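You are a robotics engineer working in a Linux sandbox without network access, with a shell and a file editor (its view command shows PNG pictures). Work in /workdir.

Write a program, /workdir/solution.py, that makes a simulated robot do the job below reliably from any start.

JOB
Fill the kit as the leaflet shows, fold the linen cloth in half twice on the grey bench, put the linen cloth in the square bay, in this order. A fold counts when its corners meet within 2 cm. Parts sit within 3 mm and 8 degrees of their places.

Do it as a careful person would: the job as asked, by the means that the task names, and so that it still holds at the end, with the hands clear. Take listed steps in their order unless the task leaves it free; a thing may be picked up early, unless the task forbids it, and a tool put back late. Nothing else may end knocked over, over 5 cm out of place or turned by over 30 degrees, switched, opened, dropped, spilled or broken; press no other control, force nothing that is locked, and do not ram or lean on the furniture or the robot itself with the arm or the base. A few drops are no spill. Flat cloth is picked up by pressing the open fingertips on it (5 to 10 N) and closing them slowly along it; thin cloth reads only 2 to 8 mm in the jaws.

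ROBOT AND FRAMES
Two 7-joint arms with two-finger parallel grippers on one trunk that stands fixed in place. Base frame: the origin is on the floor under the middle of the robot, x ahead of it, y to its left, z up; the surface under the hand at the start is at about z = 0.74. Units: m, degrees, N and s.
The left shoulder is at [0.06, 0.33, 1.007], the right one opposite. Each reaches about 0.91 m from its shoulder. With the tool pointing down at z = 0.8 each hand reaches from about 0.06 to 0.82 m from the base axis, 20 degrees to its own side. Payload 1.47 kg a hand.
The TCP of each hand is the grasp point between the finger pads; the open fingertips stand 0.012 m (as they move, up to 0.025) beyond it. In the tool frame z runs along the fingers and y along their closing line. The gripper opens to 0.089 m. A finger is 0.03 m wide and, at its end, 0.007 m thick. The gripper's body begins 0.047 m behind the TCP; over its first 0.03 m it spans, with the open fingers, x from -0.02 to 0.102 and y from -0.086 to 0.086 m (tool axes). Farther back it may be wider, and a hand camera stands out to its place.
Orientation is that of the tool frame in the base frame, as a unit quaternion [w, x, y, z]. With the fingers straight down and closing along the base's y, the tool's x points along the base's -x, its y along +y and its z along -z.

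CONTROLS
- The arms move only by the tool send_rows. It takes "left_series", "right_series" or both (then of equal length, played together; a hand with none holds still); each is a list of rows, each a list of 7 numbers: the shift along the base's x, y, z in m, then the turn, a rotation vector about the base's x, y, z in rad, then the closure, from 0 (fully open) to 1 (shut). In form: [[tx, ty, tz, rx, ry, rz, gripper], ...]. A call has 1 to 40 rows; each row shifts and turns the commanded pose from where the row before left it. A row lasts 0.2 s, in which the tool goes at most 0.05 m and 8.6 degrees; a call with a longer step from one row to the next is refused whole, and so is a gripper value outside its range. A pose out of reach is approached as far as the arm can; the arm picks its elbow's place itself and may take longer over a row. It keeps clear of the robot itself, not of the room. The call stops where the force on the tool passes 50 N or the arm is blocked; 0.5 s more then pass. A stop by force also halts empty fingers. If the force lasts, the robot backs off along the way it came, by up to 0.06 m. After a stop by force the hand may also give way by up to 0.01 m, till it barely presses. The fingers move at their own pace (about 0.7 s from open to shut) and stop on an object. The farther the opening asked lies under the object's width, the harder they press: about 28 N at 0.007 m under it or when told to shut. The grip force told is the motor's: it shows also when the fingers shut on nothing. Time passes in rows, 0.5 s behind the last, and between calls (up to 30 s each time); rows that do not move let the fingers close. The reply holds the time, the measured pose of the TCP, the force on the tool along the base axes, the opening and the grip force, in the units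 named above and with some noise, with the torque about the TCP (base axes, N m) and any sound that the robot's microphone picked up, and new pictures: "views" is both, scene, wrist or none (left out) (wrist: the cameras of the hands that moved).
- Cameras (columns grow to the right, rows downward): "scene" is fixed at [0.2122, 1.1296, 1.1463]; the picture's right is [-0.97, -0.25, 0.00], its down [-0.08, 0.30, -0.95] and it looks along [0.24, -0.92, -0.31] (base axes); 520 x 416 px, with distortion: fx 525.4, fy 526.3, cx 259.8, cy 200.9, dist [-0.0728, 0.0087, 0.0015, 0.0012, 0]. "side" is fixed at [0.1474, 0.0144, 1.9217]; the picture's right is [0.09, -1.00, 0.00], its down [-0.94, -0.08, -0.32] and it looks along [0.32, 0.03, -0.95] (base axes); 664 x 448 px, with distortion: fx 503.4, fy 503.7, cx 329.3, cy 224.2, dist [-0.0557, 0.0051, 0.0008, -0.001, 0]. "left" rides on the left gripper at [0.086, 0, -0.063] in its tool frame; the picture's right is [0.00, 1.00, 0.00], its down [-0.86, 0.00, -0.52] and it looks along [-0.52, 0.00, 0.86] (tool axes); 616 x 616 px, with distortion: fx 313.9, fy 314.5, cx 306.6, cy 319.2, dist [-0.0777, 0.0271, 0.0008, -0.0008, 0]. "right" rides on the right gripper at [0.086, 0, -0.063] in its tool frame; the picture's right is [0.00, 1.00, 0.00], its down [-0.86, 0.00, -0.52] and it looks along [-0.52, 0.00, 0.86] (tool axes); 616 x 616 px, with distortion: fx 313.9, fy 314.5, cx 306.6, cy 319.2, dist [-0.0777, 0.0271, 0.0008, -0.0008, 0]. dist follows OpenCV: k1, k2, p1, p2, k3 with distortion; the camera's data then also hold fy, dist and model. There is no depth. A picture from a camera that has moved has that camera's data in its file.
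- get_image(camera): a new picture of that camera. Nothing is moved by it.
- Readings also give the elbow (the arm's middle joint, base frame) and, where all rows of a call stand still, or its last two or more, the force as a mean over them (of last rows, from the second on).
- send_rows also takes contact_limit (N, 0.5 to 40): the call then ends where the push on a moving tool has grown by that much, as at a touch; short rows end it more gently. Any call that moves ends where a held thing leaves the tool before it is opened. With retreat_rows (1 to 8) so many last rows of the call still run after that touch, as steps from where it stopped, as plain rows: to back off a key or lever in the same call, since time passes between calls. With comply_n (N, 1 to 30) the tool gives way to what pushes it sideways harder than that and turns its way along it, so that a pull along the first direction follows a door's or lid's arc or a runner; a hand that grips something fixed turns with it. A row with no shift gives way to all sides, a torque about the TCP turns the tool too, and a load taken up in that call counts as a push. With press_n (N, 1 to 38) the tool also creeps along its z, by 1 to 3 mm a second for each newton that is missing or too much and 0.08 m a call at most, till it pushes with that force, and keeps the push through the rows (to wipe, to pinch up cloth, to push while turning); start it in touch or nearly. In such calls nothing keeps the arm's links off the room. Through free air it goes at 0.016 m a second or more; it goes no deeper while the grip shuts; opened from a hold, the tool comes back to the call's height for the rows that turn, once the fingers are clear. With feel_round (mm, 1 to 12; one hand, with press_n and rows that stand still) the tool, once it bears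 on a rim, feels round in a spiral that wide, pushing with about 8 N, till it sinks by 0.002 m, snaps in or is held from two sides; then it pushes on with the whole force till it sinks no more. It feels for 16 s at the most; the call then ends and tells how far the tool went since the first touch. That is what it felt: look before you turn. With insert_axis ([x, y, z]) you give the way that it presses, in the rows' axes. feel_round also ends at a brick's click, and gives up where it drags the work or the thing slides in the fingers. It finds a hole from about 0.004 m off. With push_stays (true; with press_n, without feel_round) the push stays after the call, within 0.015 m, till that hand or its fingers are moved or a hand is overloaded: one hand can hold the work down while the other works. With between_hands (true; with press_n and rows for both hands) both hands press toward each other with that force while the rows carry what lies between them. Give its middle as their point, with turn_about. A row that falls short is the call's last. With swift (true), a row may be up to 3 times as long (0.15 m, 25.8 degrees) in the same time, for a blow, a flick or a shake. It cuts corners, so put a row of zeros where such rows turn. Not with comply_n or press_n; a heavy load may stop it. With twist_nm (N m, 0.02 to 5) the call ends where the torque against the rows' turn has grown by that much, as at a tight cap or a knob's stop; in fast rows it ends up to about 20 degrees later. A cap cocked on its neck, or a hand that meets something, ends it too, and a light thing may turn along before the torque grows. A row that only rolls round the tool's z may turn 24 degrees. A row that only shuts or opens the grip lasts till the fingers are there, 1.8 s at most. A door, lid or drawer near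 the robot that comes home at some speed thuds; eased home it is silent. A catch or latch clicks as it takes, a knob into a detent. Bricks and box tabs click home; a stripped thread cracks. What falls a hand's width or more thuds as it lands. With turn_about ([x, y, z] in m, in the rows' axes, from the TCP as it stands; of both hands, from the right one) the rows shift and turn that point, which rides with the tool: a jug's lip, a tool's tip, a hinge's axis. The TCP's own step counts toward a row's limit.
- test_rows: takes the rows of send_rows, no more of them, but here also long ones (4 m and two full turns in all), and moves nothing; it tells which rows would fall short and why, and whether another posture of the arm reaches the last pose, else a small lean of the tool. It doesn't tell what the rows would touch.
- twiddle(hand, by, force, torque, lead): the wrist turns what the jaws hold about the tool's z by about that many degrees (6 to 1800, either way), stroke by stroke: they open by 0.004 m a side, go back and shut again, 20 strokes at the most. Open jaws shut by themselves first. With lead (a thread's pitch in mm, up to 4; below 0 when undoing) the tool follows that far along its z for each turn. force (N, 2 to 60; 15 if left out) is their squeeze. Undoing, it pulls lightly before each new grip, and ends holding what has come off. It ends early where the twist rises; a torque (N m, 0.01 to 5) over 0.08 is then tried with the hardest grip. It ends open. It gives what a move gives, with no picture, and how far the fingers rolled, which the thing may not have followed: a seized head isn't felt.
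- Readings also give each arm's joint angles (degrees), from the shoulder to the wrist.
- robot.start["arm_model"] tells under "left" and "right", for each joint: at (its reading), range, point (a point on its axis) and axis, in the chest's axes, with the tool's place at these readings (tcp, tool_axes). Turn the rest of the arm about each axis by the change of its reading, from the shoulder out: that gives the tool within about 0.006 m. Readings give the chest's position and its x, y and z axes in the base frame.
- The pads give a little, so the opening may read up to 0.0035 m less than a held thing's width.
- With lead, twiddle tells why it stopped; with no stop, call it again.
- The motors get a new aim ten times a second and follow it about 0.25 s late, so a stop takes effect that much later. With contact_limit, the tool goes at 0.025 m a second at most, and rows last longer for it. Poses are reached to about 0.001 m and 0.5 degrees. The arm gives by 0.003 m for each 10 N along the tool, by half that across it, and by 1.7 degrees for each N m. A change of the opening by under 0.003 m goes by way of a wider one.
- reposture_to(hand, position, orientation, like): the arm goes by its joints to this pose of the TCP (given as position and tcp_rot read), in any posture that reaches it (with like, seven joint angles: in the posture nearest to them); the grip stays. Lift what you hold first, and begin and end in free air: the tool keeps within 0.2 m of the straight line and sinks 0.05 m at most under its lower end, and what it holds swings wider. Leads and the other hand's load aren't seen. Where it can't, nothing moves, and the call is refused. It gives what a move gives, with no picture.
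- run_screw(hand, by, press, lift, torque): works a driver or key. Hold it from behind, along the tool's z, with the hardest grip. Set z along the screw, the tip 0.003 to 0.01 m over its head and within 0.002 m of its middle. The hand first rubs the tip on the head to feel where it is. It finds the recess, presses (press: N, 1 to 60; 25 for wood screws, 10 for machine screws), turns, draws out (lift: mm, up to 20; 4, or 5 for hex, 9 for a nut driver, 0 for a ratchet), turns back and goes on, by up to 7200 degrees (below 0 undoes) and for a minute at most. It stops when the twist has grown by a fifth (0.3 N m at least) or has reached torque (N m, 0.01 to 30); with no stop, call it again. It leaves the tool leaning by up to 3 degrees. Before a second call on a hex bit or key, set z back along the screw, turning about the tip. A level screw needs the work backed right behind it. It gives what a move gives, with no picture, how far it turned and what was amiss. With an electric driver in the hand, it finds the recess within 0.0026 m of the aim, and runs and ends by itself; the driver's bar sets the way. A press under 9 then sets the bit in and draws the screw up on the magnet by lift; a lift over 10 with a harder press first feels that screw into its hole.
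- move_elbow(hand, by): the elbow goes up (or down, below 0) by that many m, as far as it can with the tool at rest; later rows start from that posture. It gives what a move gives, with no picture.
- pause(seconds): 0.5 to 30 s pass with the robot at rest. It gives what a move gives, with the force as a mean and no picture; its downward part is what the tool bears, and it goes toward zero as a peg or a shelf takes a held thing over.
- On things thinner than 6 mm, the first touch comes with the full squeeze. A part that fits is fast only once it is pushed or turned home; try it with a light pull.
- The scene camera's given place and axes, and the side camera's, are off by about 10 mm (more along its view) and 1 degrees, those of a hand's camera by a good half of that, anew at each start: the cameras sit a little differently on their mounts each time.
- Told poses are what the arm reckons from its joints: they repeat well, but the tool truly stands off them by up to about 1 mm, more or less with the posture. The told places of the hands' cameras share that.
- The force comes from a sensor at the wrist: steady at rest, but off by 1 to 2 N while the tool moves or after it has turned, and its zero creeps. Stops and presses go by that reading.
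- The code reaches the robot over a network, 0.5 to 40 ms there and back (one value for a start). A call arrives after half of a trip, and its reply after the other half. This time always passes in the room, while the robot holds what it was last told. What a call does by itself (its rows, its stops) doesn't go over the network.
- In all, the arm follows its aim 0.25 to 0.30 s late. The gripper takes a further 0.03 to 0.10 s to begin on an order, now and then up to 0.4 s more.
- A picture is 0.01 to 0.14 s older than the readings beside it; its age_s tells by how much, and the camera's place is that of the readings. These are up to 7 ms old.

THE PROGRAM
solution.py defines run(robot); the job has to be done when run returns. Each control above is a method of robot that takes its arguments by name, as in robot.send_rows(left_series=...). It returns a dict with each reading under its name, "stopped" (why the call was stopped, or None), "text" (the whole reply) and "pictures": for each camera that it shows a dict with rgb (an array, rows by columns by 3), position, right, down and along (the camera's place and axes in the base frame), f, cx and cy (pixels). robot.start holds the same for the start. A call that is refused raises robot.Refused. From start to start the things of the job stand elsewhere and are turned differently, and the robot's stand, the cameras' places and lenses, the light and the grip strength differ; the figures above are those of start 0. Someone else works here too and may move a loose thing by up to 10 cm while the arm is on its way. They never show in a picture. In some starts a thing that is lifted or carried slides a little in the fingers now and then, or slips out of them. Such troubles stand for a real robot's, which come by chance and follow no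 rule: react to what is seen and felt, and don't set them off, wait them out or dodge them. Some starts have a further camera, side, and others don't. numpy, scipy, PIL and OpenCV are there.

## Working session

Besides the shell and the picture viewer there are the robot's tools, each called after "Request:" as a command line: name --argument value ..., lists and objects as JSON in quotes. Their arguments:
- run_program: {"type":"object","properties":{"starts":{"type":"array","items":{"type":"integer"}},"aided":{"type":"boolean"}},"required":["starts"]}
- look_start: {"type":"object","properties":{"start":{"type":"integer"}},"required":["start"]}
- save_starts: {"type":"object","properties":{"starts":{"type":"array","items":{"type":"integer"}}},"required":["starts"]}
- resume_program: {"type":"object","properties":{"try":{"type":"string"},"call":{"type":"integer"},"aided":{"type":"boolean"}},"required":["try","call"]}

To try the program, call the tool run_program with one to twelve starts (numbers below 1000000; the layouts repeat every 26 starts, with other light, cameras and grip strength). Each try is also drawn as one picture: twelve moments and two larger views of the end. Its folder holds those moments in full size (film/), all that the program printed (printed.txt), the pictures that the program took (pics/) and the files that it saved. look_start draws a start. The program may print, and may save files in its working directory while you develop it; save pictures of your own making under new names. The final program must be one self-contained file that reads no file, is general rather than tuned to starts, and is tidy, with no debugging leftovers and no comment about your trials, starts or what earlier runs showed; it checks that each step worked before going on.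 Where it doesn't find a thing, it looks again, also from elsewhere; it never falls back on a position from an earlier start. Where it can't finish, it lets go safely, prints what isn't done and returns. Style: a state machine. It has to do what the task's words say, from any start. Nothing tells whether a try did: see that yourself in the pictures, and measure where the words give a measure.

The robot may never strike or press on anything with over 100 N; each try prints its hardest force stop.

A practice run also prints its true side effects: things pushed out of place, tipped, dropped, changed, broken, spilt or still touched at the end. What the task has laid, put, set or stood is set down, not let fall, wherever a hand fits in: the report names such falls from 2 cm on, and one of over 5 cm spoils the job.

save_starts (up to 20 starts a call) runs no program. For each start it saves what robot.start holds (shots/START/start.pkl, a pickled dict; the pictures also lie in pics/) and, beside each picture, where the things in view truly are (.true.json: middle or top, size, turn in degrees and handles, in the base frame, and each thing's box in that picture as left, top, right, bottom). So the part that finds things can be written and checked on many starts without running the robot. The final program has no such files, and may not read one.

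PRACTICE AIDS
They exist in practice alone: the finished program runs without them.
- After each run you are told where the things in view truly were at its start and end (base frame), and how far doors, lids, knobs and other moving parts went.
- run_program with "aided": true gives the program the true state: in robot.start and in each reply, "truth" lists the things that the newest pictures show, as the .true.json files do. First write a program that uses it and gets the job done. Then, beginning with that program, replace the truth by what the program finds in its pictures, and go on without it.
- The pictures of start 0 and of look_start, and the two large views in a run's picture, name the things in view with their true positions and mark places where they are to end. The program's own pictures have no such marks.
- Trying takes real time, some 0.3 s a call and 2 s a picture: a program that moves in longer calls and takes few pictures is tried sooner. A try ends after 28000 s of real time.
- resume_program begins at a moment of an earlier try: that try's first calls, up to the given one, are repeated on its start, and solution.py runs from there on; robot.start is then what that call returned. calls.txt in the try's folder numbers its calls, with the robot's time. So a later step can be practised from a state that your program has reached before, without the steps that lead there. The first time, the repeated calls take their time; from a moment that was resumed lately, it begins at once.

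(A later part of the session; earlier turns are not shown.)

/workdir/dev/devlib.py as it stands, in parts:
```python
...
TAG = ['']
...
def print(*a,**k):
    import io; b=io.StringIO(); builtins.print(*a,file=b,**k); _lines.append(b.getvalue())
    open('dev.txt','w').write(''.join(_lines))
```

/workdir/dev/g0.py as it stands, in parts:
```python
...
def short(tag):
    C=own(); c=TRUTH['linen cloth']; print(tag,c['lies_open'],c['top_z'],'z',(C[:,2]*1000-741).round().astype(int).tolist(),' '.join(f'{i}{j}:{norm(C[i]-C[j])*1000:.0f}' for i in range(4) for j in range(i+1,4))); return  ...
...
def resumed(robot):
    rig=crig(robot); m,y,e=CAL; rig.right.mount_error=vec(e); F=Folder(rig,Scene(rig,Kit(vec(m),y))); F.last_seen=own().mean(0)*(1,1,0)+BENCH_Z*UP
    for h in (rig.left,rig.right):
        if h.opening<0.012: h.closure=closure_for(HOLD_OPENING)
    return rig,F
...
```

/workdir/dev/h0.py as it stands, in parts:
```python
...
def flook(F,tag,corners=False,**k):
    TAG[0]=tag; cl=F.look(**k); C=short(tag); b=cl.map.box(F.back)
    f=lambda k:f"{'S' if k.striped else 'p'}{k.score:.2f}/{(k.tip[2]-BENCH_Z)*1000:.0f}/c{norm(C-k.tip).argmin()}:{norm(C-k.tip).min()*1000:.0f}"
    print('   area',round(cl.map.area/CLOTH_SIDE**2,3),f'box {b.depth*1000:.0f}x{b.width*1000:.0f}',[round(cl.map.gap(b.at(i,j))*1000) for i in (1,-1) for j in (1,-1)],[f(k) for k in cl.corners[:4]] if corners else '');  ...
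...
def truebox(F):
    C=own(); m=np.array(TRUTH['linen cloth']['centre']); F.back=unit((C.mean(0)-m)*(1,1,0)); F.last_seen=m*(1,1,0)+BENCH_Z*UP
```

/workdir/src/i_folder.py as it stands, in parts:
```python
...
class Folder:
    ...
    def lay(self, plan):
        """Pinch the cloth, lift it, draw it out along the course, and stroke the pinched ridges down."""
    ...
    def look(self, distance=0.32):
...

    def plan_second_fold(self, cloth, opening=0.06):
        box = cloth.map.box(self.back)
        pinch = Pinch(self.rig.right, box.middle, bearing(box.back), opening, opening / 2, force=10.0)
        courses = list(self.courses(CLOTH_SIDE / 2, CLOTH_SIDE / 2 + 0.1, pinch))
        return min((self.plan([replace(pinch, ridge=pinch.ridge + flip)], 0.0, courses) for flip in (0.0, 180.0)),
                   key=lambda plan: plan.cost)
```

```bash
cd /workdir && cat src/c_camera.py src/f_plan.py
```

```text
# --------------------------------------------------------------------------
# Cameras
# --------------------------------------------------------------------------

CAMERA_PLACE = np.array([0.086, 0.0, -0.063])
CAMERA_SLANT = 31.0


def viewpoint(target, distance, yaw, slant=0.0, raised=0.0):
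    """Waypoint from which the hand camera sees target slant degrees off the vertical, and raised over its axis."""
    frame = tool_frame(yaw, CAMERA_SLANT - slant - raised)
    sight = turn(UP, yaw) @ turn([0, 1, 0], -slant) @ -UP
    return Way(target - distance * sight - frame @ CAMERA_PLACE, frame)


class View:
    """A picture from a hand camera, placed with that hand's calibration."""

    def __init__(self, picture, hand):
        self.rgb = np.ascontiguousarray(picture["rgb"][:, :, :3])
        self.hand = hand
        self.tool_position, self.tool_frame = hand.measured()
        self.opening = hand.opening
        self.told_place = vec(picture["position"])
        axes = np.array([picture["right"], picture["down"], picture["along"]], float).T
        self.told_axes = Rotation.from_matrix(axes).as_matrix()
        self.focal = vec(picture["f"], picture.get("fy", picture["f"]))
        self.centre = vec(picture["cx"], picture["cy"])
        self.distortion = vec(picture.get("dist", np.zeros(5)))
        self.calibrate(hand.mount_error)

    def calibrate(self, error):
        self.place = self.told_place + self.told_axes @ error[:3]
        self.axes = self.told_axes @ from_rotvec(error[3:6])

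    def project(self, points):
        local = (np.asarray(points) - self.place) @ self.axes
        depth = np.maximum(local[..., 2], 1e-3)
        x, y = np.clip(local[..., 0] / depth, -3, 3), np.clip(local[..., 1] / depth, -3, 3)
        k1, k2, p1, p2, k3 = self.distortion
        square = np.minimum(x * x + y * y, 2.5)
        radial = 1 + square * (k1 + square * (k2 + square * k3))
        bent = np.stack([x * radial + 2 * p1 * x * y + p2 * (square + 2 * x * x),
                         y * radial + p1 * (square + 2 * y * y) + 2 * p2 * x * y], -1)
        return bent * self.focal + self.centre

    def rays(self, pixels):
        pixels = np.asarray(pixels, float)
        matrix = np.array([[self.focal[0], 0, self.centre[0]], [0, self.focal[1], self.centre[1]], [0, 0, 1]])
        flat = cv2.undistortPoints(pixels.reshape(-1, 1, 2), matrix, self.distortion).reshape(-1, 2)
        local = np.column_stack([flat, np.ones(len(flat))])
        return unit(local @ self.axes.T).reshape(*pixels.shape[:-1], 3)

    def on_level(self, pixels, z):
        rays = self.rays(pixels)
        return self.place + rays * ((z - self.place[2]) / np.minimum(rays[..., 2], -1e-3))[..., None]

    @cached_property
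    def clear(self):
        """1 where the picture shows the room, 0 on its border and on the hand's own gripper."""
        mask = np.zeros(self.rgb.shape[:2], np.float32)
        mask[4:-4, 4:-4] = 1.0
        for box in gripper_boxes(self.opening)[:-2]:
            corners = np.array(list(itertools.product(*(box + [[-0.001], [0.001]]).T)))
            corners[:, 2] = np.maximum(corners[:, 2], -0.07)
            pixels = self.project(self.tool_position + corners @ self.tool_frame.T)
            cv2.fillConvexPoly(mask, cv2.convexHull(pixels.astype(np.int32)), 0.0)
        return mask

    @cached_property
    def smooth(self):
        return blur(self.rgb.astype(np.float32), 0.7)

    @cached_property
    def tones(self):
        """The picture in tones(), less the colour cast and its general brightness."""
        picture = tones(self.smooth)
        level = np.percentile(picture[::4, ::4, 0][self.clear[::4, ::4] > 0], 65)
        return picture - np.float32([level, *self.hand.colour_cast])

    def sample(self, image, points):
        return sample(image, self.project(points))


def tones(rgb):
    """Brightness and two colour axes, in which a colour cast is a mere offset."""
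    red, green, blue = np.moveaxis(np.log(np.asarray(rgb, np.float32) + 12.0), -1, 0)
    return np.stack([(red + green + blue) / 3.0, 2.0 * (red - green), 2.0 * (blue - green)], -1)


def ramp(values, zero_at, one_at):
    return np.clip((values - zero_at) / (one_at - zero_at), 0.0, 1.0)


def blur(image, sigma):
    return cv2.GaussianBlur(image, (0, 0), sigma)


def sample(image, pixels):
    """Bilinear values at (column, row) places; zero outside the image."""
    flat = np.asarray(pixels, np.float32).reshape(-1, 2)
    padded = np.zeros((-(-len(flat) // 1024), 1024, 2), np.float32)
    padded.reshape(-1, 2)[:len(flat)] = flat
    values = cv2.remap(image, padded, None, cv2.INTER_LINEAR)
    return values.reshape(-1, *image.shape[2:])[:len(flat)].reshape(np.shape(pixels)[:-1] + image.shape[2:])


# --------------------------------------------------------------------------
# Planning grips and routes
# --------------------------------------------------------------------------

APPROACH = 0.07
BERTH = 0.012
RELEASE_GAP = 0.008
PEDESTAL_RADIUS = 0.075


@dataclass
class Grip:
    """How a part sits in the fingers: its middle and its axis in the tool frame."""
    part: Part
    middle: np.ndarray
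    axis: np.ndarray

    @classmethod
    def of(cls, placement, position, frame):
        return cls(placement.part, (placement.middle - position) @ frame, placement.axis @ frame)

    def held(self, position, frame):
        return Placement(self.part, position + frame @ self.middle, frame @ self.axis)

    def tool_pose(self, placement, closing):
        """The pose of the tool that holds a placement, with the fingers closing along a direction."""
        def basis(side, axis):
            side = unit(side - (side @ axis) * axis)
            return np.column_stack([np.cross(side, axis), side, axis])

        frame = basis(closing, placement.axis) @ basis(vec(0, 1, 0), self.axis).T
        return placement.middle - frame @ self.middle, frame


def grip_seen(grip, view):
    """The grip as the hand's camera shows it; the part may have slid or tipped in the fingers."""
    position, frame = view.tool_position, view.tool_frame
    expected = grip.held(position, frame)
    slides = np.array([(x, 0, z) for x in np.arange(-9, 10, 1.5) for z in np.arange(-6, 16, 1.5)]) / 1000.0
    axes = np.array([turn(frame[:, 1], angle) @ expected.axis for angle in range(-30, 31, 6)])
    middles, axes = np.broadcast_arrays((expected.middle + slides @ frame.T)[:, None], axes)
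    scores = pose_scores(grip.part, middles, axes, [view], 3.0)
    best = np.unravel_index(scores.argmax(), scores.shape)
    fits = [refine(guess, [view], frame.T[[0, 2]], frame[:, 1])
            for guess in (expected, Placement(grip.part, middles[best], axes[best]))]
    fit = fits[1] if fits[1].score > fits[0].score + 0.03 else fits[0]
    return Grip.of(fit, position, frame), fit.score


def possible_grips(part):
    """Grips with what speaks against each, the best first."""
    shape, grips = part.shape, []
    for (rank, (height, depth)), cant, aside in itertools.product(
            enumerate(shape.holds), (0, 15, -15, 30, -30, 45, -45, 58, -58), (0.0, 0.008, -0.008)):
        if cant or not aside:
            axis = vec(np.sin(np.radians(cant)), 0.0, -np.cos(np.radians(cant)))
            point = vec(aside, 0.0, tip_beyond(2 * shape.radius) - depth / 1000.0)
            middle = point + (shape.height / 2 - height / 1000.0) * axis
            grips.append((abs(cant) / 15.0 + 0.4 * rank + 60.0 * abs(aside), Grip(part, middle, axis)))
    return sorted(grips, key=lambda grip: grip[0])


class Scene:
    """What stands on the bench, as far as it is known, and how to get past it."""

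    def __init__(self, rig, kit):
        self.kit, self.placements = kit, {}
        sheet = [kit.at(np.interp(z, (BOARD_Z, LEAFLET_TOP), LEAFLET_X) + back, y, z)
                 for y in np.linspace(*LEAFLET_Y, 22) for z in np.linspace(BOARD_Z, LEAFLET_TOP, 18)
                 for back in (-0.005, 0.015)]
        pedestals = [vec(hand.shoulder[:2], z) + PEDESTAL_RADIUS * circle(16)
                     for hand in (rig.left, rig.right) for z in np.arange(0.75, 1.08, 0.025)]
        wall = [kit.at(x, BENCH_END - 0.005, z) for x in np.arange(-0.3, 0.5, 0.025) for z in np.arange(0.75, 1.4, 0.025)]
        self.fixtures = np.vstack([sheet, *pedestals, wall])

    def obstacles(self, without=None):
        return np.vstack([self.fixtures, *(p.skin() for p in self.placements.values() if p.part != without)])

    def gaps(self, position, frame, opening, obstacles):
        """The gripper's distance from the obstacles' points, and from the ground."""
        boxes = gripper_boxes(opening)
        local = (obstacles - position) @ frame
        local = local[np.all(abs(local - (0.02, 0.0, -0.1)) < (0.12, 0.13, 0.17), 1)][:, None]
        outside = norm(np.maximum(np.maximum(boxes[:, 0] - local, local - boxes[:, 1]), 0.0))
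        points = gripper_points(position, frame, opening)
        return outside.min(initial=0.03), np.min(points[:, 2] - self.kit.surface(points, 0.002))

    def best_approach(self, hand, grip, placement, openings, shunned=()):
        """Cost, tool pose and opening of the best way to stand with a grip at a placement."""
        level = unit(np.cross(UP, placement.axis)) if placement.tilt > 5.0 else heading(0.0)
        obstacles, best = self.obstacles(without=placement.part), (np.inf, None, None, None)
        for spin in range(0, 360, 180 if placement.tilt > 70.0 else 15):
            position, frame = grip.tool_pose(placement, turn(placement.axis, spin) @ level)
            reach = min(hand.reach_margin(position + lift * UP, frame) for lift in (0.0, APPROACH))
            roll, lean = abs(hand.roll(position, frame)), angle_between(frame[:, 2], -UP)
            if reach < 0.003 or roll > 150.0 or lean > 62.0:
                continue
            effort = (roll / 150.0) ** 4 + 0.3 * roll / 150.0 + 2.0 * ramp(reach, 0.04, 0.0) + lean / 60.0
            effort += sum(3.0 for other in shunned if norm(to_rotvec(frame @ other.T)) < 0.6)
            for narrower, opening in enumerate(openings):
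                if effort < best[0]:
                    gaps = np.array([self.gaps(position + lift * UP, frame, opening, obstacles)
                                     for lift in (0.0, 0.015, 0.03)]).min(0)
                    cost = effort + 0.6 * narrower + 4.0 * ramp(gaps[0], 0.012, 0.0) ** 2
                    if gaps[0] > 0.001 and gaps[1] > 0.001 and cost < best[0]:
                        best = cost, position, frame, opening
        return best

    def plan_move(self, hand, source, targets, shunned):
        """The grip, the tool's pose and opening at the source, and the target of the best move.

        Targets come with what speaks against each."""
        width, best = 2 * source.part.shape.radius, (np.inf,)
        for drawback, grip in possible_grips(source.part):
            if drawback > best[0] - 0.5:
                break
            cost, *pick = self.best_approach(hand, grip, source, (width + 0.018, width + 0.009), shunned)
            for objection, target in targets:
                if drawback + cost + objection < best[0]:
                    total = drawback + cost + objection + self.best_approach(hand, grip, target, [width + RELEASE_GAP])[0]
                    best = min(best, (total, grip, *pick, target), key=lambda plan: plan[0])
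        if best[0] == np.inf:
            raise Trouble(f"no way to grip the {source.part.name}")
        return best[1:]

    def is_free(self, hand, position, frame, opening, obstacles, grip=None):
        """Whether a pose is in reach, and the hand with what it holds well clear of everything."""
        if hand.reach_margin(position, frame) < 0.0 or min(self.gaps(position, frame, opening, obstacles)) < BERTH:
            return False
        if grip is None:
            return True
        points = grip.held(position, frame).skin()[::3]
        near = obstacles[norm(obstacles - position) < 0.12]
        return min(np.min(points[:, 2] - self.kit.surface(points, 0.01)),
                   norm(near[:, None] - points).min(initial=1.0)) > BERTH

    def route(self, hand, goal, grip=None):
        """Waypoints that lead up, across and down to the goal, as low as is safe."""
        obstacles = self.obstacles(without=grip and grip.part)
        halfway = (hand.position + goal.position) / 2
        detour = halfway + 0.12 * heading(bearing(halfway - hand.shoulder))
        for lift, vias in itertools.product(np.arange(0.0, 0.2, 0.015), ([], [detour])):
            z = max(hand.position[2], goal.position[2]) + lift
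            ways = [Way(vec(hand.position[:2], z)), Way(), *(Way(vec(via[:2], z), step=0.03) for via in vias),
                    Way(vec(goal.position[:2], z), goal.frame, goal.closure, step=0.03), Way()]
            legs = hand.legs(ways)
            if all(self.is_free(hand, position, frame, hand.opening if grip else FULL_OPENING * (1.0 - row[6]),
                                obstacles, grip) for row, position, frame in hand.rows(legs)[legs[0][2]:]):
                return [*ways, goal]
        raise Trouble("no free route")

    def viewpoints(self, hand, target, distance, count, without=None):
        """Free poses from which the camera sees a place along well different lines."""
        obstacles, others, options = self.obstacles(), self.obstacles(without), []
        ends = self.placements[without].axis * (1, 1, 0) if without and without.shape is BEAKER else np.zeros(3)
        for yaw, slant, farther in itertools.product(range(0, 360, 20), (31, 18, 44), (0.0, 0.035, 0.07)):
            way = viewpoint(target, distance + farther, yaw, slant)
            if hand.can_take(way.position, way.frame, 0.02) and self.is_free(hand, way.position, way.frame, FULL_OPENING, obstacles):
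                sight = unit(way.position + way.frame @ CAMERA_PLACE - target)
                ahead = others[(others - target) @ sight > 0.01] - target
                hidden = ramp(norm(np.cross(ahead, sight)).min(initial=1.0), 0.03, 0.0)
                cost = abs(slant - 31) / 26 + farther / 0.07 + (hand.roll(way.position, way.frame) / 130) ** 2 + 2 * hidden
                options.append((cost - 5.0 * abs(sight @ ends), sight, way))
        if not options:
            raise Trouble("no free place to look from")
        chosen = []
        for _ in range(count):
            chosen.append(min(options, key=lambda option: option[0] + sum(
                5.0 * ramp(angle_between(option[1], other[1]), 45.0, 0.0) for other in chosen)))
        ways = sorted((way for _, _, way in chosen), key=lambda way: hand.roll(way.position, way.frame))
        return ways if hand.roll(hand.position, hand.frame) < np.mean([hand.roll(w.position, w.frame) for w in ways]) else ways[::-1]
```

```bash
cd /workdir && cat src/g_filler.py src/z_job.py; for f in devlib arm cl1 g0 h0 g6 g7 g8 k2; do echo "#### $f"; cat dev/$f.py; done; cat rs mk.sh show cshow
```

```text
# --------------------------------------------------------------------------
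# Filling the kit
# --------------------------------------------------------------------------

SEARCH_AREAS = ((0.02, 0.33), (0.07, 0.42), (-0.04, 0.36), (0.0, 0.1), (0.02, 0.25), (0.0, -0.05))


def standing(part, foot):
    return Placement(part, foot + UP * part.shape.height / 2, UP)


class Filler:
    """The steps by which one hand brings a part into its pocket."""

    def __init__(self, hand, scene):
        self.hand, self.scene, self.kit = hand, scene, scene.kit
        self.grip, self.target, self.shunned = None, None, []
        self.seated, self.lost_at = set(), None
        self.areas = itertools.cycle(SEARCH_AREAS)

    def seat(self, part):
        return standing(part, self.kit.at(*part.pocket, SEAT_Z))

    def parking(self, part):
        """A free place in the bay, where a part can stand to be gripped anew."""
        others = self.scene.obstacles(without=part)
        feet = [self.kit.at(*(vec(BAY_MIDDLE) + shift), FLOOR_Z) for shift in itertools.product((0, -0.04, 0.04), repeat=2)]
        return standing(part, max(feet, key=lambda foot: min(0.07, norm(others - foot).min())))

    def lose(self, part, place):
        self.scene.placements.pop(part, None)
        self.lost_at = place

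    def go(self, goal):
        self.hand.move(*self.scene.route(self.hand, goal, self.grip))

    def look_from(self, ways):
        views = []
        for way in ways:
            way.closure = 0.0
            self.go(way)
            views.append(self.hand.look())
        return views

    def survey(self):
        """Look over an area from three sides and note where the missing parts are."""
        around = self.kit.at(*next(self.areas), BOARD_Z) if self.lost_at is None else vec(self.lost_at[:2], BOARD_Z)
        self.lost_at, known = None, self.scene.placements
        views = self.look_from(self.scene.viewpoints(self.hand, around, 0.33, 3))
        for least in (SURE_SCORE, SEEN_SCORE):
            for part in LEAFLET:
                placement = None if part in known else find_part(part, views, self.kit, around, 0.24, known.values())
                if placement and placement.score > least:
                    known[part] = placement

    def check_seat(self, part, views):
        """Measure a part that should sit in its pocket, and note whether it does."""
        seat = self.seat(part)
        freedom = (np.eye(3), np.eye(3)) if len(views) > 1 else (np.eye(3)[:2], [])
        seen = right_way_round(refine(replace(seat, part=part.sunk), views, *freedom), views)
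        self.seated.discard(part)
        if seen.score > STILL_THERE_SCORE and norm(seen.middle - seat.middle) < 0.004 and seen.tilt < 7.0:
            self.seated.add(part)
            self.scene.placements[part] = seat
        return part in self.seated

    def inspect(self, part):
        """Measure a part from close by; it is forgotten if it is no longer there."""
        known = self.scene.placements
        views = self.look_from(self.scene.viewpoints(self.hand, known[part].middle, 0.17, 2, part))
        place = known.pop(part).middle
        if not self.check_seat(part, views):
            placement = find_part(part, views, self.kit, place, 0.05, known.values())
            if placement is None:
                self.lose(part, place)
                raise Trouble(f"the {part.name} is not where it was")
            known[part] = placement

    def check_neighbours(self, view, part):
        """Raise if a loose part that is in plain view no longer shows at its place."""
        for other in list(self.scene.placements.values()):
            rest = [p for p in self.scene.placements.values() if p is not other]
            sight = unit(view.place - other.middle)
            covered = any((p.middle - other.middle) @ sight > 0 and
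                          norm(np.cross(p.skin() - other.middle, sight)).min() < 0.02 for p in rest)
            in_view = outline(other.part.shape, other.middle, other.axis, view)[2].mean() > 0.85
            if other.part != part and in_view and not covered and other.part not in self.seated:
                if refine(other, [view], np.eye(3)[:2], [], (6, 4, 3)).score < 0.7 * STILL_THERE_SCORE:
                    self.lose(other.part, other.middle)
                    raise Trouble(f"the {other.part.name} has moved")

    def pick(self, part):
        hand, source, width = self.hand, self.scene.placements[part], 2 * part.shape.radius
        targets = [(0.0, self.seat(part))]
        if norm(source.middle - self.parking(part).middle) > 0.03 or source.tilt > 8.0:
            targets.append((4.0, self.parking(part)))
        grip, position, frame, opening, self.target = self.scene.plan_move(hand, source, targets, self.shunned)
        self.go(Way(position + APPROACH * UP, frame, closure_for(opening + 0.02)))
        view = hand.look()
        seen = refine(source, [view], np.eye(3)[:2], [], (6, 4, 3, 2))
        if seen.score < STILL_THERE_SCORE or norm(seen.middle - source.middle) > 0.004:
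            self.shunned.append(frame)
            raise Trouble(f"the {part.name} has moved")
        self.check_neighbours(view, part)
        self.shunned.append(frame)
        position = position + seen.middle - source.middle
        hand.move(Way(position + APPROACH * UP, closure=closure_for(opening), rows=2))
        if hand.move(Way(position, step=0.01), contact_limit=6.0):
            raise Trouble(f"the fingers met something beside the {part.name}")
        hand.move(Way(closure=closure_for(width - 0.003), rows=3), Way(closure=1.0))
        if not width - 0.006 < hand.opening < width + 0.003:
            hand.move(Way(closure=closure_for(opening), rows=3))
            raise Trouble(f"the fingers missed the {part.name}")
        self.grip, self.shunned = grip, []
        del self.scene.placements[part]
        hand.move(Way(position + 0.01 * UP, rows=2), Way(position + 0.04 * UP, rows=2))
        self.check_hold()

    def holds(self):
        return self.grip is not None and self.hand.opening > 0.5 * self.grip.part.shape.radius

    def check_hold(self):
        if not self.holds():
            raise Trouble(f"the {self.grip.part.name} slipped out")

    def hover(self):
        """Carry the held part over its target and measure both; gives the pose in which it sits there."""
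        hand, part = self.hand, self.grip.part
        opening = [2 * part.shape.radius + RELEASE_GAP]
        for _ in range(4):
            _, position, frame, _ = self.scene.best_approach(hand, self.grip, self.target, opening)
            if position is None:
                raise Trouble(f"the {part.name} sits too badly in the fingers")
            self.go(Way(position + (APPROACH - 0.005) * UP, frame))
            self.check_hold()
            view, believed = hand.look(), self.grip
            self.grip = grip_seen(believed, view)
            if norm(self.grip.middle - believed.middle) < 0.003 and angle_between(self.grip.axis, believed.axis) < 4.0:
                break
        hidden = [self.grip.held(view.tool_position, view.tool_frame), *self.scene.placements.values()]
        shift = pocket_shift(view, [p for p in LEAFLET if p not in self.seated], self.kit, [p.skin() for p in hidden])
        position, frame = self.grip.tool_pose(self.target, frame[:, 1])
        return position + shift, frame

    def put(self):
        """Set the held part down at its target; on a pocket's rim it feels round for the way in."""
        def is_down():
            return hand.position[2] < position[2] + 0.005

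        hand, part = self.hand, self.grip.part
        into_pocket = np.allclose(self.target.middle, self.seat(part).middle)
        position, frame = self.hover()
        hand.move(Way(vec(position[:2], hand.position[2]), frame), Way(position + 0.02 * UP, step=0.015), Way())
        touched = hand.move(Way(position - 0.01 * UP, step=0.0025), contact_limit=4.0)
        for feeling in ({}, {"feel_round": 4.0}):
            if into_pocket and not is_down():
                hand.move(Way(rows=6), press_n=8.0, insert_axis=[0.0, 0.0, -1.0], **feeling)
        self.check_hold()
        if not touched or (into_pocket and not is_down()):
            raise Trouble(f"the {part.name} did not come down to its place")
        self.let_go()
        if into_pocket and not self.check_seat(part, [hand.look()]):
            raise Trouble(f"the {part.name} does not show in its pocket")

    def let_go(self):
        hand, part = self.hand, self.grip.part
        hand.move(Way(closure=closure_for(2 * part.shape.radius + RELEASE_GAP)), Way(rows=2))
        self.scene.placements[part], self.grip = self.target, None
        hand.move(Way(hand.position + 0.02 * UP, step=0.01), Way(hand.position + APPROACH * UP, step=0.025),
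                  Way(closure=0.2, rows=2))

    def rise(self):
        """Lift the hand straight out of whatever it is in."""
        if self.hand.position[2] < RIM_Z + 0.11:
            self.hand.move(Way(self.hand.position + 0.05 * UP, step=0.015))

    def check_kit(self):
        views = self.look_from(self.scene.viewpoints(self.hand, self.kit.at(0.0, 0.09, RIM_Z), 0.24, 3))
        return all([self.check_seat(part, views) for part in LEAFLET])


# --------------------------------------------------------------------------
# The job
# --------------------------------------------------------------------------

OVERLOOKS = ((0.42, 0.2, -200.0), (0.40, 0.05, -230.0), (0.45, 0.3, -160.0))
CALIBRATION_LOOKS = ((0.15, -110.0), (0.02, -190.0), (0.16, -200.0), (0.09, -290.0))
LOOK_Z = 1.06


class State(Enum):
    FIND_KIT = auto()
    NEXT_PART = auto()
    SEARCH_PARTS = auto()
    INSPECT_PART = auto()
    PICK_PART = auto()
    PUT_PART = auto()
    RECOVER_PART = auto()
    CHECK_KIT = auto()
    GIVE_UP = auto()
    END = auto()


AFTER_TROUBLE = {
    State.FIND_KIT: State.FIND_KIT,
    State.SEARCH_PARTS: State.RECOVER_PART,
    State.INSPECT_PART: State.RECOVER_PART,
    State.PICK_PART: State.RECOVER_PART,
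    State.PUT_PART: State.RECOVER_PART,
    State.RECOVER_PART: State.RECOVER_PART,
    State.CHECK_KIT: State.RECOVER_PART,
    State.GIVE_UP: State.END,
}
MOST_VISITS = 8


class Job:
    """The state machine: each state is the method of its name and returns the next state."""

    def __init__(self, robot):
        self.rig = Rig(robot)
        self.kit = self.filler = self.part = None
        self.visits, self.state = Counter(), State.FIND_KIT

    def run(self):
        while self.state is not State.END:
            self.visits[self.state, self.part] += 1
            try:
                if self.visit > MOST_VISITS and self.state is not State.NEXT_PART:
                    self.state = State.GIVE_UP
                self.state = getattr(self, self.state.name.lower())()
            except Trouble as trouble:
                print(f"{self.state.name}: {trouble}")
                self.state = AFTER_TROUBLE[self.state]

    @property
    def visit(self):
        return self.visits[self.state, self.part]

    def find_kit(self):
        hand = self.rig.left
        x, y, yaw = OVERLOOKS[(self.visit - 1) % len(OVERLOOKS)]
        self.rig.right.travel(Way(vec(0.42, -0.3, LOOK_Z), tool_frame(-180.0)))
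        hand.travel(Way(vec(x, y, LOOK_Z), tool_frame(yaw, 10.0)))
        views = [hand.look()]
        score, kit, _ = match_pockets(views[0], LEAFLET, (x, y), 0.3)
        if score < 0.55:
            raise Trouble("the kit does not show")
        for y, yaw in CALIBRATION_LOOKS:
            hand.move(viewpoint(kit.at(0.0, y, RIM_Z), 0.25, yaw, 25.0))
            views.append(hand.look())
        self.kit, hand.mount_error = calibrate(views, kit.at(0.0, 0.09, 0.0))
        hand.colour_cast = colour_cast(views, self.kit)
        self.rig.right.travel(Way(self.kit.at(-0.03, -0.42, LOOK_Z), tool_frame(-180.0)))
        self.filler = Filler(hand, Scene(self.rig, self.kit))
        return State.NEXT_PART

    def next_part(self):
        placements = self.filler.scene.placements
        self.part = next((part for part in LEAFLET if part not in self.filler.seated), None)
        if self.part is None:
            return State.CHECK_KIT
        placement = placements.get(self.part)
        if placement is None or (len(placements) < len(LEAFLET) and self.visits[State.SEARCH_PARTS, self.part] < 3):
            return State.SEARCH_PARTS
        plain = placement.tilt < 1.0 and placement.score > SURE_SCORE and not self.visits[State.PICK_PART, self.part]
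        return State.PICK_PART if plain else State.INSPECT_PART

    def search_parts(self):
        self.filler.survey()
        return State.NEXT_PART

    def inspect_part(self):
        self.filler.inspect(self.part)
        return State.NEXT_PART if self.part in self.filler.seated else State.PICK_PART

    def pick_part(self):
        self.filler.pick(self.part)
        return State.PUT_PART

    def put_part(self):
        self.filler.put()
        return State.NEXT_PART

    def recover_part(self):
        filler = self.filler
        filler.rise()
        if filler.grip and not filler.holds():
            filler.grip, filler.lost_at = None, filler.hand.position
        if not filler.grip:
            return State.NEXT_PART
        if self.visits[State.PUT_PART, self.part] % 2 == 0:
            filler.target = filler.parking(self.part)
        return State.PUT_PART

    def check_kit(self):
        return State.END if self.filler.check_kit() else State.NEXT_PART

    def give_up(self):
        print("Not done")
        return State.END


def run(robot):
    Job(robot).run()
#### devlib
# ---- development helpers ----
import pickle, time
np.set_printoptions(precision=4, suppress=True, linewidth=200)
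TRUTH = {}
_note = Rig.note
def _note2(self, reply):
    for t in reply.get('truth') or []: TRUTH[t['name']] = t
    o = [l for l in reply['text'].split('\n') if not l.startswith(('left_', 'right_', 'chest', 't:', 'taken')) and 'joints allow' not in l and 'as much as was asked' not in l and 'stops so far' not in l and 'it sank and' not in l]
    if o: print('  !', reply.get('t'), o)
    return _note(self, reply)
Rig.note = _note2
LOG = []
_vinit = View.__init__
def _vinit2(self, picture, hand):
    _vinit(self, picture, hand)
    st = hand.rig.state
    if getattr(hand.rig, 'logging', True):
        pic = {k: v for k, v in picture.items() if k != 'rgb'}
        pic['png'] = cv2.imencode('.png', self.rgb)[1]
        LOG.append(dict(pic=pic, side=hand.side, tag=TAG[0], err=hand.mount_error.copy(), truth={t['name']: t for t in st.get('truth') or []},
                        state={k: v for k, v in st.items() if k not in ('pictures', 'truth', 'text')}))
View.__init__ = _vinit2
TAG = ['']
def dump():
    pickle.dump(LOG, open('log.pkl', 'wb'))
def devrig(robot):
    rig = Rig(robot); rig.note(robot.start); return rig
def tr(name): return np.array(TRUTH[name]['centre'])
def own(tag=None, rig=None):
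    c = TRUTH['linen cloth']
    if tag: print(tag, c['own_corners'], c['lies_open'], c['top_z'])
    return np.array(c['own_corners'])
def joints(h): print('  J', h.side, h.rig.state['t'], h.reading('joint angles'), 'elbow', h.reading('elbow'), 'err', np.round(h.measured()[0] - h.position, 4))
import builtins
_lines=[]
def print(*a,**k):
    import io; b=io.StringIO(); builtins.print(*a,file=b,**k); _lines.append(b.getvalue())
    open('dev.txt','w').write(''.join(_lines))
#### arm

ARM_MODEL={'left': {'at': [-29.89, -16.84, -23.67, 116.17, -6.77, 79.41, 128.59], 'range': [[-175.0, 175.0], [-116.0, 118.0], [-175.0, 175.0], [-3.0, 181.0], [-175.0, 175.0], [-95.0, 178.0], [-175.0, 175.0]], 'point': [[0.06, 0.33, 0.0], [0.06, 0.33, 0.0], [-0.0136, 0.2877, 0.2804], [0.0158, 0.3289, 0.2944], [0.2275, 0.6088, 0.307], [0.2275, 0.6088, 0.307], [0.275, 0.6681, 0.21]], 'axis': [[0.0, 0.0, -1.0], [-0.4983, 0.867, 0.0], [0.2512, 0.1444, -0.9571], [-0.7895, 0.6026, -0.1163], [-0.6133, -0.7681, 0.184], [-0.7815, 0.6239, -0.0004], [-0.0002, 0.0004, 1.0]], 'slides': [False, False, False, False, False, False, False], 'tcp': [0.275, 0.6681, 0.0602], 'tool_axes': [[-1.0, 0.0002, -0.0002], [0.0002, 1.0, -0.0004], [0.0002, -0.0004, -1.0]]}, 'right': {'at': [27.88, 4.05, 8.96, 101.31, -0.65, 74.67, -142.99], 'range': [[-175.0, 175.0], [-116.0, 118.0], [-175.0, 175.0], [-3.0, 181.0], [-175.0, 175.0], [-95.0, 178.0], [-175.0, 175.0]], 'point': [[0.06, -0.33, 0.0], [0.06, -0.33, 0.0], [0.0783, -0.3203, 0.2923], [0.1202, -0.2889, 0.2886], [0.401, -0.0785, 0.2729], [0.401, -0.0785, 0.2729], [0.4617, -0.0328, 0.1759]], 'axis': [[0.0, 0.0, 1.0], [-0.4676, 0.8839, 0.0], [0.0625, 0.0331, 0.9975], [-0.5992, 0.8005, 0.011], [0.7704, 0.5803, -0.2641], [-0.6016, 0.7988, 0.0001], [0.0001, 0.0003, -1.0]],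 'slides': [False, False, False, False, False, False, False], 'tcp': [0.4617, -0.0328, 0.0261], 'tool_axes': [[-1.0, 0.0004, -0.0001], [0.0003, 1.0, 0.0003], [0.0001, 0.0003, -1.0]]}}
#### cl1

def crig(robot):
    if 'arm_model' not in robot.start: robot.start['arm_model']=ARM_MODEL
    rig=devrig(robot); np.set_printoptions(precision=3); return rig
def tipway(p,frame,closure=None,**k): return Way(vec(p)-TIP_BEYOND_TCP*frame[:,2],frame,closure,**k)
def tip(h): return h.position+TIP_BEYOND_TCP*h.frame[:,2]
def above(p,frame,opening,h,z=BENCH_Z):
    """lowest corner of the fingertip over p"""
    low=0.015*frame[:,0]*(-np.sign(frame[2,0]) if abs(frame[2,0])>0.1 else 0)
    return Way(vec(p[:2],z+h)-low-tip_beyond(opening)*frame[:,2],frame,closure_for(opening))
def squeeze(h,n=7,rows=10):
    h.move(Way(rows=3),Way(closure=1.0,rows=rows),press_n=n,insert_axis=[0,0,-1])
    print('  pinch',h.side,round(h.rig.state['t']),'tip',tip(h),'open',round(h.opening*1000,1),h.force)
def gaps(tag):
    C=own(); c=TRUTH['linen cloth']; print(tag,C.round(3).tolist(),c['lies_open'],c['top_z'],'gaps',[f'{i}{j}:{norm(C[i]-C[j])*1000:.0f}' for i in range(4) for j in range(i+1,4)]); return C
def toplook(rig,c,d=0.30,tag=''):
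    TAG[0]=tag; w=viewpoint(vec(c[:2],BENCH_Z),d,-180,18); w.closure=0; rig.right.move(Way(vec(rig.right.position[:2],max(rig.right.position[2],0.85))),w); return rig.right.look()
#### g0
def rcal(rig):
    hand=rig.right; TAG[0]='rcal'
    hand.travel(Way(vec(0.45,0.05,LOOK_Z),tool_frame(-150,15)))
    views=[hand.look()]
    score,kit,_=match_pockets(views[0],LEAFLET,(0.45,0.1),0.3); print('score',score,kit)
    for y,yaw in ((0.09,-50),(0.09,-130),(0.09,-210)):
        hand.move(hand.within_reach(viewpoint(kit.at(0.0,y,RIM_Z),0.25,yaw,25.0))); views.append(hand.look())
    kit,hand.mount_error=calibrate(views,kit.at(0.0,0.09,0.0)); hand.colour_cast=colour_cast(views,kit)
    print('kit',(kit.middle-tr('class kit')[:2])*1000,kit.yaw,hand.mount_error*1000,hand.colour_cast)
    return kit
def short(tag):
    C=own(); c=TRUTH['linen cloth']; print(tag,c['lies_open'],c['top_z'],'z',(C[:,2]*1000-741).round().astype(int).tolist(),' '.join(f'{i}{j}:{norm(C[i]-C[j])*1000:.0f}' for i in range(4) for j in range(i+1,4))); return C
def _hanging(self,pinches):
    t=TAG[0]; TAG[0]='hang'
    for p in pinches: p.hand.look()
    C=short('  hang')
    for p in pinches: i=norm(C-p.nip).argmin(); print('   ',p.hand.side,i,((C[i]-p.nip)@p.hand.frame*1000).round(),p.hand.opening*1000,p.hand.reading('gripper_force'))
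    TAG[0]=t
Folder.hanging=_hanging
_take=Folder.take
def _take2(self,p):
    _take(self,p); print('  take',p.hand.side,round(self.rig.state['t']),((p.nip-p.point)*1000).round(1),round(p.hand.opening*1000,1),p.hand.reading('gripper_force'),p.hand.force[2])
Folder.take=_take2
def flook(F,tag,**k):
    TAG[0]=tag; cl=F.look(**k); C=short(tag)
    f=lambda k:f"{'S' if k.striped else 'p'}{k.score:.2f}/{(k.tip[2]-BENCH_Z)*1000:.0f}/c{norm(C-k.tip).argmin()}:{norm(C-k.tip).min()*1000:.0f}"
    print('   area',round(cl.map.area/CLOTH_SIDE**2,3),[f(k) for k in cl.corners[:5]]); return cl
def setup(robot):
    rig=crig(robot); kit=rcal(rig); F=Folder(rig,Scene(rig,kit)); print('CAL',repr((kit.middle.round(5).tolist(),round(float(kit.yaw),3),rig.right.mount_error.round(5).tolist())))
    return rig,F
def guarded(f):
    def run(robot):
        try: f(robot)
        except Trouble as e: print('TROUBLE',e)
        except Exception:
            import traceback; print(traceback.format_exc()[-900:])
        finally: dump()
    return run
def resumed(robot):
    rig=crig(robot); m,y,e=CAL; rig.right.mount_error=vec(e); F=Folder(rig,Scene(rig,Kit(vec(m),y))); F.last_seen=own().mean(0)*(1,1,0)+BENCH_Z*UP
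    for h in (rig.left,rig.right):
        if h.opening<0.012: h.closure=closure_for(HOLD_OPENING)
    return rig,F
def peek(rig,tag):
    TAG[0]=tag; rig.right.look(); return short(tag)
#### h0
def pplan(p,kit):
    d=lambda s:tuple(s.attitude.tolist()); c=p.course
    return 'none' if c is None else f"cost {p.cost:.1f} back {bearing(c.back):.0f} n{len(c.path)} end {kit.from_base(c.path[-2])[:2].round(2)} {[(d(a),d(b)) for a,b in zip(p.takes,p.carries)]}"
def _take3(self,p,st):
    _take(self,p,st); h=p.hand; print('  take',h.side,round(self.rig.state['t']),((h.position+nip_offset(h.frame)-p.point)*1000).round(1),round(h.opening*1000,1),h.reading('gripper_force'))
Folder.take=_take3
_lay=Folder.lay
def _lay2(self,p): print('  plan',pplan(p,self.kit)); _lay(self,p)
Folder.lay=_lay2
def flook(F,tag,corners=False,**k):
    TAG[0]=tag; cl=F.look(**k); C=short(tag); b=cl.map.box(F.back)
    f=lambda k:f"{'S' if k.striped else 'p'}{k.score:.2f}/{(k.tip[2]-BENCH_Z)*1000:.0f}/c{norm(C-k.tip).argmin()}:{norm(C-k.tip).min()*1000:.0f}"
    print('   area',round(cl.map.area/CLOTH_SIDE**2,3),f'box {b.depth*1000:.0f}x{b.width*1000:.0f}',[round(cl.map.gap(b.at(i,j))*1000) for i in (1,-1) for j in (1,-1)],[f(k) for k in cl.corners[:4]] if corners else ''); return cl
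def setup(robot):
    rig=crig(robot); kit=rcal(rig); F=Folder(rig,Scene(rig,kit)); print('CAL',repr((kit.middle.round(5).tolist(),round(float(kit.yaw),3),rig.right.mount_error.round(5).tolist())))
    return rig,F
def sideview(rig,p,tag,yaw=None,d=0.3):
    TAG[0]=tag; L=rig.left
    if not hasattr(rig,'sv'):
        w=L.within_reach(viewpoint(vec(p),d,yaw or -230,62)); L.travel(w); rig.sv=1
    L.look()
def truebox(F):
    C=own(); m=np.array(TRUTH['linen cloth']['centre']); F.back=unit((C.mean(0)-m)*(1,1,0)); F.last_seen=m*(1,1,0)+BENCH_Z*UP
#### g6
@guarded
def run(robot):
    rig,F=setup(robot); cl=flook(F,'start',True)
    rig.left.travel(Way(vec(0.36, 0.2, LOOK_Z), tool_frame(-200.0)))
    a,b=sorted([k for k in cl.corners if k.striped][:2],key=lambda k:norm(k.tip-rig.left.shoulder))
    F.lay(F.plan_opening(a,b,(0,0))); cl=flook(F,'laid',True)
    F.lay(F.plan_first_fold(cl)); cl=flook(F,'fold1',distance=0.27)
    F.lay(F.plan_second_fold(cl)); cl=flook(F,'fold2',distance=0.22)
#### g7
@guarded
def run(robot):
    rig,F=resumed(robot); truebox(F); cl=flook(F,'fold1',distance=0.27); box=cl.map.box(F.back); R=rig.right
    pinch=Pinch(R,box.at(-1,0)+0.010*box.back,bearing(-box.back),0.06,0.03)
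    global ATTITUDES
    ATTITUDES=np.array([(0,0,15),(180,0,-15)])
    courses=list(F.courses(CLOTH_SIDE/2,CLOTH_SIDE/2+0.1,pinch))
    plans=[F.plan([pinch],0.0,[replace(c,ridge=c.ridge+f) for c in courses]) for f in (0,180)]
    _t=rig.together; n=[0]
    def tg(w,**k):
        r=_t(w,**k); n[0]+=1
        if n[0]<3: TAG[0]='mid'; R.look(); short('mid')
        return r
    rig.together=tg
    F.lay(min(plans,key=lambda p:p.cost)); flook(F,'fold2',distance=0.22)
#### g8
@guarded
def run(robot):
    rig,F=resumed(robot); truebox(F); R=rig.right; rig.logging=False
    def state():
        R.look(); return own()
    for force,op,lean in ((3,0.04,0),(6,0.04,0),(18,0.04,0),(6,0.04,25),(3,0.04,25)):
        C0=state(); m=np.array(TRUTH['linen cloth']['centre'])*(1,1,0)+BENCH_Z*UP; u=unit((C0[0]+C0[1]-C0[2]-C0[3])*(1,1,0))
        fr=tool_frame(bearing(u)-90,lean); pos=m-nip_offset(fr)
        R.move(Way(pos+0.05*UP,fr,closure_for(op)),Way(pos+0.005*UP+(TIP_BEYOND_TCP-tip_beyond(op))*fr[:,2],step=0.015))
        R.move(Way(rows=5),Way(closure=closure_for(HOLD_OPENING),rows=12),Way(rows=4),press_n=force,insert_axis=[0,0,-1])
        o=R.opening; g=R.reading('gripper_force'); rig.logging=True; TAG[0]=f'{force} {lean}'; C1=state(); rig.logging=False
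        print(force,op,lean,'open',round(o*1000,1),g,'fz',R.force[2],'moved in',(((C1-C0)@u)*1000*(-1,-1,1,1)).round(1),'torque',R.reading('wrist_torque'))
        R.move(Way(rows=2),Way(closure=closure_for(op+0.01),rows=12),Way(rows=2),press_n=force,insert_axis=[0,0,-1])
        R.move(Way(pos+0.05*UP)); C2=state(); print('     after',(((C2-C0)@u)*1000*(-1,-1,1,1)).round(1),TRUTH['linen cloth']['top_z'])
#### k2

def truepl(p):
    t=TRUTH[p.name]; return np.array(t['centre']),t['tilt']
def grip_seen(grip,view):
    c,t=truepl(grip.part); tg=(c-view.tool_position)@view.tool_frame
    print('   inhand true-prior',(tg-grip.middle)*1000,t,'open',round(view.opening*1000,1)); LOG[-1]['grip']=(grip.part.name,grip.middle,grip.axis); return grip
_ps=pocket_shift
def pocket_shift(*a):
    s=_ps(*a); print('   shift',s*1000); return s
_cs=Filler.check_seat
def check_seat(self,part,views):
    r=_cs(self,part,views)
    if len(views)!=2:
        seat=self.seat(part); seen=refine(replace(seat,part=part.sunk),views,*((np.eye(3), np.eye(3)) if len(views) > 1 else (np.eye(3)[:2], [])))
        print('   seat',part.name[:4],r,round(seen.score,2),(seen.middle-seat.middle)*1000,round(seen.tilt),'true',(tr(part.name)-seat.middle)*1000,TRUTH[part.name]['tilt'])
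    return r
Filler.check_seat=check_seat
def spy(job):
    for st in State:
        n=st.name.lower()
        if hasattr(job,n):
            def wrapf(f,n):
                def g():
                    TAG[0]=n+' '+(job.part.name if job.part else '')
                    if n not in('next_part','put_part'): print(round(job.rig.state['t']),TAG[0])
                    r=f()
                    if n in('search_parts',): print('   ',' '.join(f'{k.name[:4]} {p.score:.2f}/{p.tilt:.0f}/{norm(p.middle-tr(k.name))*1000:.0f}' for k,p in job.filler.scene.placements.items() if k.name in TRUTH and k not in job.filler.seated))
                    if n=='inspect_part': p=job.filler.scene.placements[job.part]; print('   ',round(p.score,2),(p.middle-tr(job.part.name))*1000,round(p.tilt),TRUTH[job.part.name]['tilt'])
                    if n=='find_kit': print('   kit',(job.kit.middle-tr('class kit')[:2])*1000,job.kit.yaw,job.rig.left.mount_error*1000)
                    return r
                return g
            setattr(job,n,wrapf(getattr(job,n),n))
def run(robot):
    np.set_printoptions(precision=1)
    job=Job(robot); job.rig.note(robot.start); spy(job)
    try: job.run()
    except Exception:
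        import traceback; print(traceback.format_exc())
    finally: dump()
#!/bin/bash
# rs run script : build for a resume
cd /workdir; grep CAL runs/$1/dev.txt | sed 's/CAL /CAL=/' > /tmp/cal.py; ./mk.sh dev/arm.py dev/cl1.py dev/g0.py dev/h0.py /tmp/cal.py $2
#!/bin/bash
cd /workdir; cat src/*.py dev/devlib.py "$@" > solution.py; python3 -m py_compile solution.py && date
#!/bin/bash
# show [run] : dev.txt and a sheet of all logged views
cd /workdir; r=${1:-$(ls runs | tail -1)}; cut -c1-260 runs/$r/dev.txt
cat > /tmp/show.py <<F
from off import *
V=views('$r'); V=V[${2:-0}:]; ims=[]
for v in V:
    im=v.rgb.copy(); cv2.putText(im,v.tag+' '+v.hand.side,(5,25),0,0.9,(255,255,0),2); ims.append(im)
save('a',ims,${3:-4},${4:-390})
F
rm -f v/a.png; ./py /tmp/show.py
#!/bin/bash
# cshow runprefix tags cols : dev.txt and top views
cd /workdir; cat > /tmp/cshow.py <<F
from off import *
ims=[]
for r in sorted(glob.glob('runs/$1*'),key=lambda r:(r[:8],int(r.split('start')[1]))):
    r=r[5:]; print('==',r); print(''.join(l[:${W:-200}].rstrip()+'\n' for l in open(f'runs/{r}/dev.txt') if not l.startswith(('score','kit','CAL'))),end='')
    for t in '$2'.split(','):
        V=views(r,[t])
        if not V: continue
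        if len(V)%3: 
            for v in V: ims.append(cv2.resize(v.rgb,(400,400),interpolation=cv2.INTER_AREA))
            continue
        for i in range(0,len(V),3):
            v=V[i+1]; c=np.array(v.truth['linen cloth']['own_corners']); c=(c.max(0)+c.min(0))/2
            im=top(v,c,${H:-0.2},${H:-0.2}/200); cv2.putText(im,r.split('start')[1]+' '+t,(5,20),0,0.6,(255,255,0),2); ims.append(im)
if ims: save('a',ims,${3:-4})
F
rm -f v/a.png; ./py /tmp/cshow.py
```

```bash
cd /workdir && python3 - <<'E'
import re
s=open('src/i_folder.py').read()
s=s.replace("def plan_second_fold(self, cloth, opening=0.06):","def plan_second_fold(self, cloth, opening=0.04, force=18.0):").replace("opening / 2, force=10.0)","opening / 2, force=force)")
open('src/i_folder.py','w').write(s)
E
cat > dev/g9.py <<'E'
@guarded
def run(robot):
    rig,F=resumed(robot); truebox(F); cl=flook(F,'fold1',distance=0.27); R=rig.right
    _t=rig.together; n=[0]
    def tg(w,**k):
        r=_t(w,**k); n[0]+=1
        if n[0]<3: TAG[0]='mid'; R.look(); short('mid'); print('    open',R.opening*1000)
        return r
    rig.together=tg
    F.lay(F.plan_second_fold(cl)); flook(F,'fold2',distance=0.22)
E
./rs 032_start0 dev/g9.py; cat runs/032_start0/dev.txt
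```

```text
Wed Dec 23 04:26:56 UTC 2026
score 0.8177388906478882 Kit(middle=array([0.508, 0.088]), yaw=0)
kit [-0.486  1.108] -0.000462109650002968 [ 6.814 -0.687  2.175  1.288 10.353 -6.289] [-0.079  0.069]
CAL ([0.51151, 0.07811], -0.0, [0.00681, -0.00069, 0.00218, 0.00129, 0.01035, -0.00629])
start 0.25 0.806 z [0, 0, 0, 0] 01:95 02:208 03:192 12:114 13:130 23:125
   area 0.221 box 209x130 [1, 47, 18, 24] ['S0.81/-0/c0:2', 'S0.79/-0/c3:1', 'p0.66/2/c2:63', 'p0.34/-0/c2:70']
  plan cost 2.5 back 180 n6 end [ 0.1  -0.36] [((180, -15, 30), (180, 0, 30)), ((0, 0, 0), (0, 0, 0))]
  take right 57 [ 2.2 -0.8  2.5] 7.5 13.6
  take left 67 [ 2.3 -0.8  0.1] 2.5 11.0
laid 0.95 0.767 z [1, 0, 0, 26] 01:267 02:388 03:255 12:271 13:352 23:257
   area 0.995 box 275x274 [3, 11, 26, 3] ['p0.86/-0/c2:3', 'p0.78/-0/c1:2', 'S0.67/2/c0:2', 'p0.55/6/c3:26']
  plan cost 0.0 back 180 n6 end [-0.03 -0.36] [((0, 0, 0), (0, 0, 0)), ((0, 0, 0), (0, 0, 0))]
  take right 123 [1.  0.5 1. ] 2.0 17.4
  take left 133 [ 0.7 -0.3  1.1] 2.5 9.9
fold1 0.5 0.758 z [5, 5, 0, 0] 01:10 02:280 03:274 12:270 13:264 23:6
   area 0.519 box 141x281 [6, 5, 1, 3] 
  plan cost 0.0 back 180 n6 end [-0.04 -0.34] [((0, 0, 0), (0, 0, 0))]
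  take right 180 [0.8 2.  1.6] 2.5 12.1
fold2 0.28 0.772 z [0, 0, 2, 1] 01:34 02:33 03:33 12:7 13:2 23:5
   area 0.294 box 170x138 [17, 14, 14, 4] 
```

Request:
resume_program --try "032_start0" --call 69 --aided true

```text
start 0: the program ran to its end; ended at 219 s after 31 calls; force stops 0; side effects: none; picture: runs/035_start0/film.png
truly, at the start (base frame, m): green gel jar middle [0.432, 0.355, 0.766], turned -100.0 degrees; blue gel jar middle [0.445, 0.298, 0.766], turned 0.0 degrees; pink gel jar middle [0.364, 0.533, 0.754], turned -78.0 degrees; purple gel jar middle [0.515, 0.377, 0.766], turned 95.0 degrees; beige gel jar middle [0.505, 0.295, 0.766], turned 107.0 degrees; ring mould middle [0.427, 0.523, 0.751], turned 147.0 degrees; mixing beaker middle [0.626, 0.405, 0.772], turned 27.0 degrees; gloss bottle middle [0.385, 0.438, 0.791], turned 125.0 degrees; yellow tint bottle middle [0.377, 0.35, 0.787], turned -49.0 degrees; red tint bottle middle [0.666, 0.339, 0.787], turned 37.0 degrees; small resin bottle middle [0.588, 0.497, 0.787], turned 167.0 degrees; linen cloth middle [0.571, -0.324, 0.76], its own corners [[0.644, -0.424, 0.741], [0.592, -0.345, 0.741], [0.525, -0.253, 0.741], [0.463, -0.361, 0.741]], 25% lying open; grey bench top [0.735, 0.205, 0.74], turned -90.0 degrees; square bay top [0.512, -0.006, 0.757], turned -90.0 degrees; class kit middle [0.512, 0.077, 0.762], turned -90.0 degrees; kit board middle [0.63, 0.175, 0.75], turned -90.0 degrees
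truly, at the end (base frame, m): green gel jar middle [0.432, 0.355, 0.766], turned -100.0 degrees; blue gel jar middle [0.445, 0.298, 0.766], turned 0.0 degrees; pink gel jar middle [0.364, 0.533, 0.754], turned -78.0 degrees; purple gel jar middle [0.515, 0.377, 0.766], turned 95.0 degrees; beige gel jar middle [0.505, 0.295, 0.766], turned 107.0 degrees; ring mould middle [0.427, 0.523, 0.751], turned 147.0 degrees; mixing beaker middle [0.626, 0.405, 0.772], turned 27.0 degrees; gloss bottle middle [0.385, 0.438, 0.791], turned 125.0 degrees; yellow tint bottle middle [0.377, 0.35, 0.787], turned -49.0 degrees; red tint bottle middle [0.666, 0.339, 0.787], turned 37.0 degrees; small resin bottle middle [0.588, 0.497, 0.787], turned 167.0 degrees; linen cloth middle [0.436, -0.254, 0.744], its own corners [[0.338, -0.288, 0.741], [0.369, -0.305, 0.741], [0.369, -0.312, 0.744], [0.362, -0.295, 0.746]], 28% lying open; grey bench top [0.735, 0.205, 0.74], turned -90.0 degrees; square bay top [0.512, -0.006, 0.757], turned -90.0 degrees; class kit middle [0.512, 0.077, 0.762], turned -90.0 degrees; kit board middle [0.63, 0.175, 0.75], turned -90.0 degrees
```

```bash
cd /workdir && H=0.14 ./cshow 035 fold1,mid,fold2 4
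```

```text
== 035_start0
fold1 0.5 0.758 z [5, 5, 0, 0] 01:10 02:280 03:274 12:270 13:264 23:6
   area 0.514 box 140x281 [7, 4, 2, 4]
  plan cost 0.0 back -180 n6 end [-0.03 -0.34] [((0, 0, 0), (0, 0, 0))]
  take right 191 [3.3 0.9 1.5] 2.7 4.7
mid 0.08 0.925 z [4, 37, 31, 27] 01:38 02:38 03:28 12:32 13:32 23:19
    open 2.5
mid 0.26 0.773 z [-2, 0, 3, 5] 01:34 02:40 03:25 12:9 13:12 23:19
    open 2.5
fold2 0.28 0.769 z [0, 0, 3, 5] 01:35 02:39 03:25 12:8 13:13 23:18
   area 0.276 box 165x141 [25, 18, 19, 4]
```

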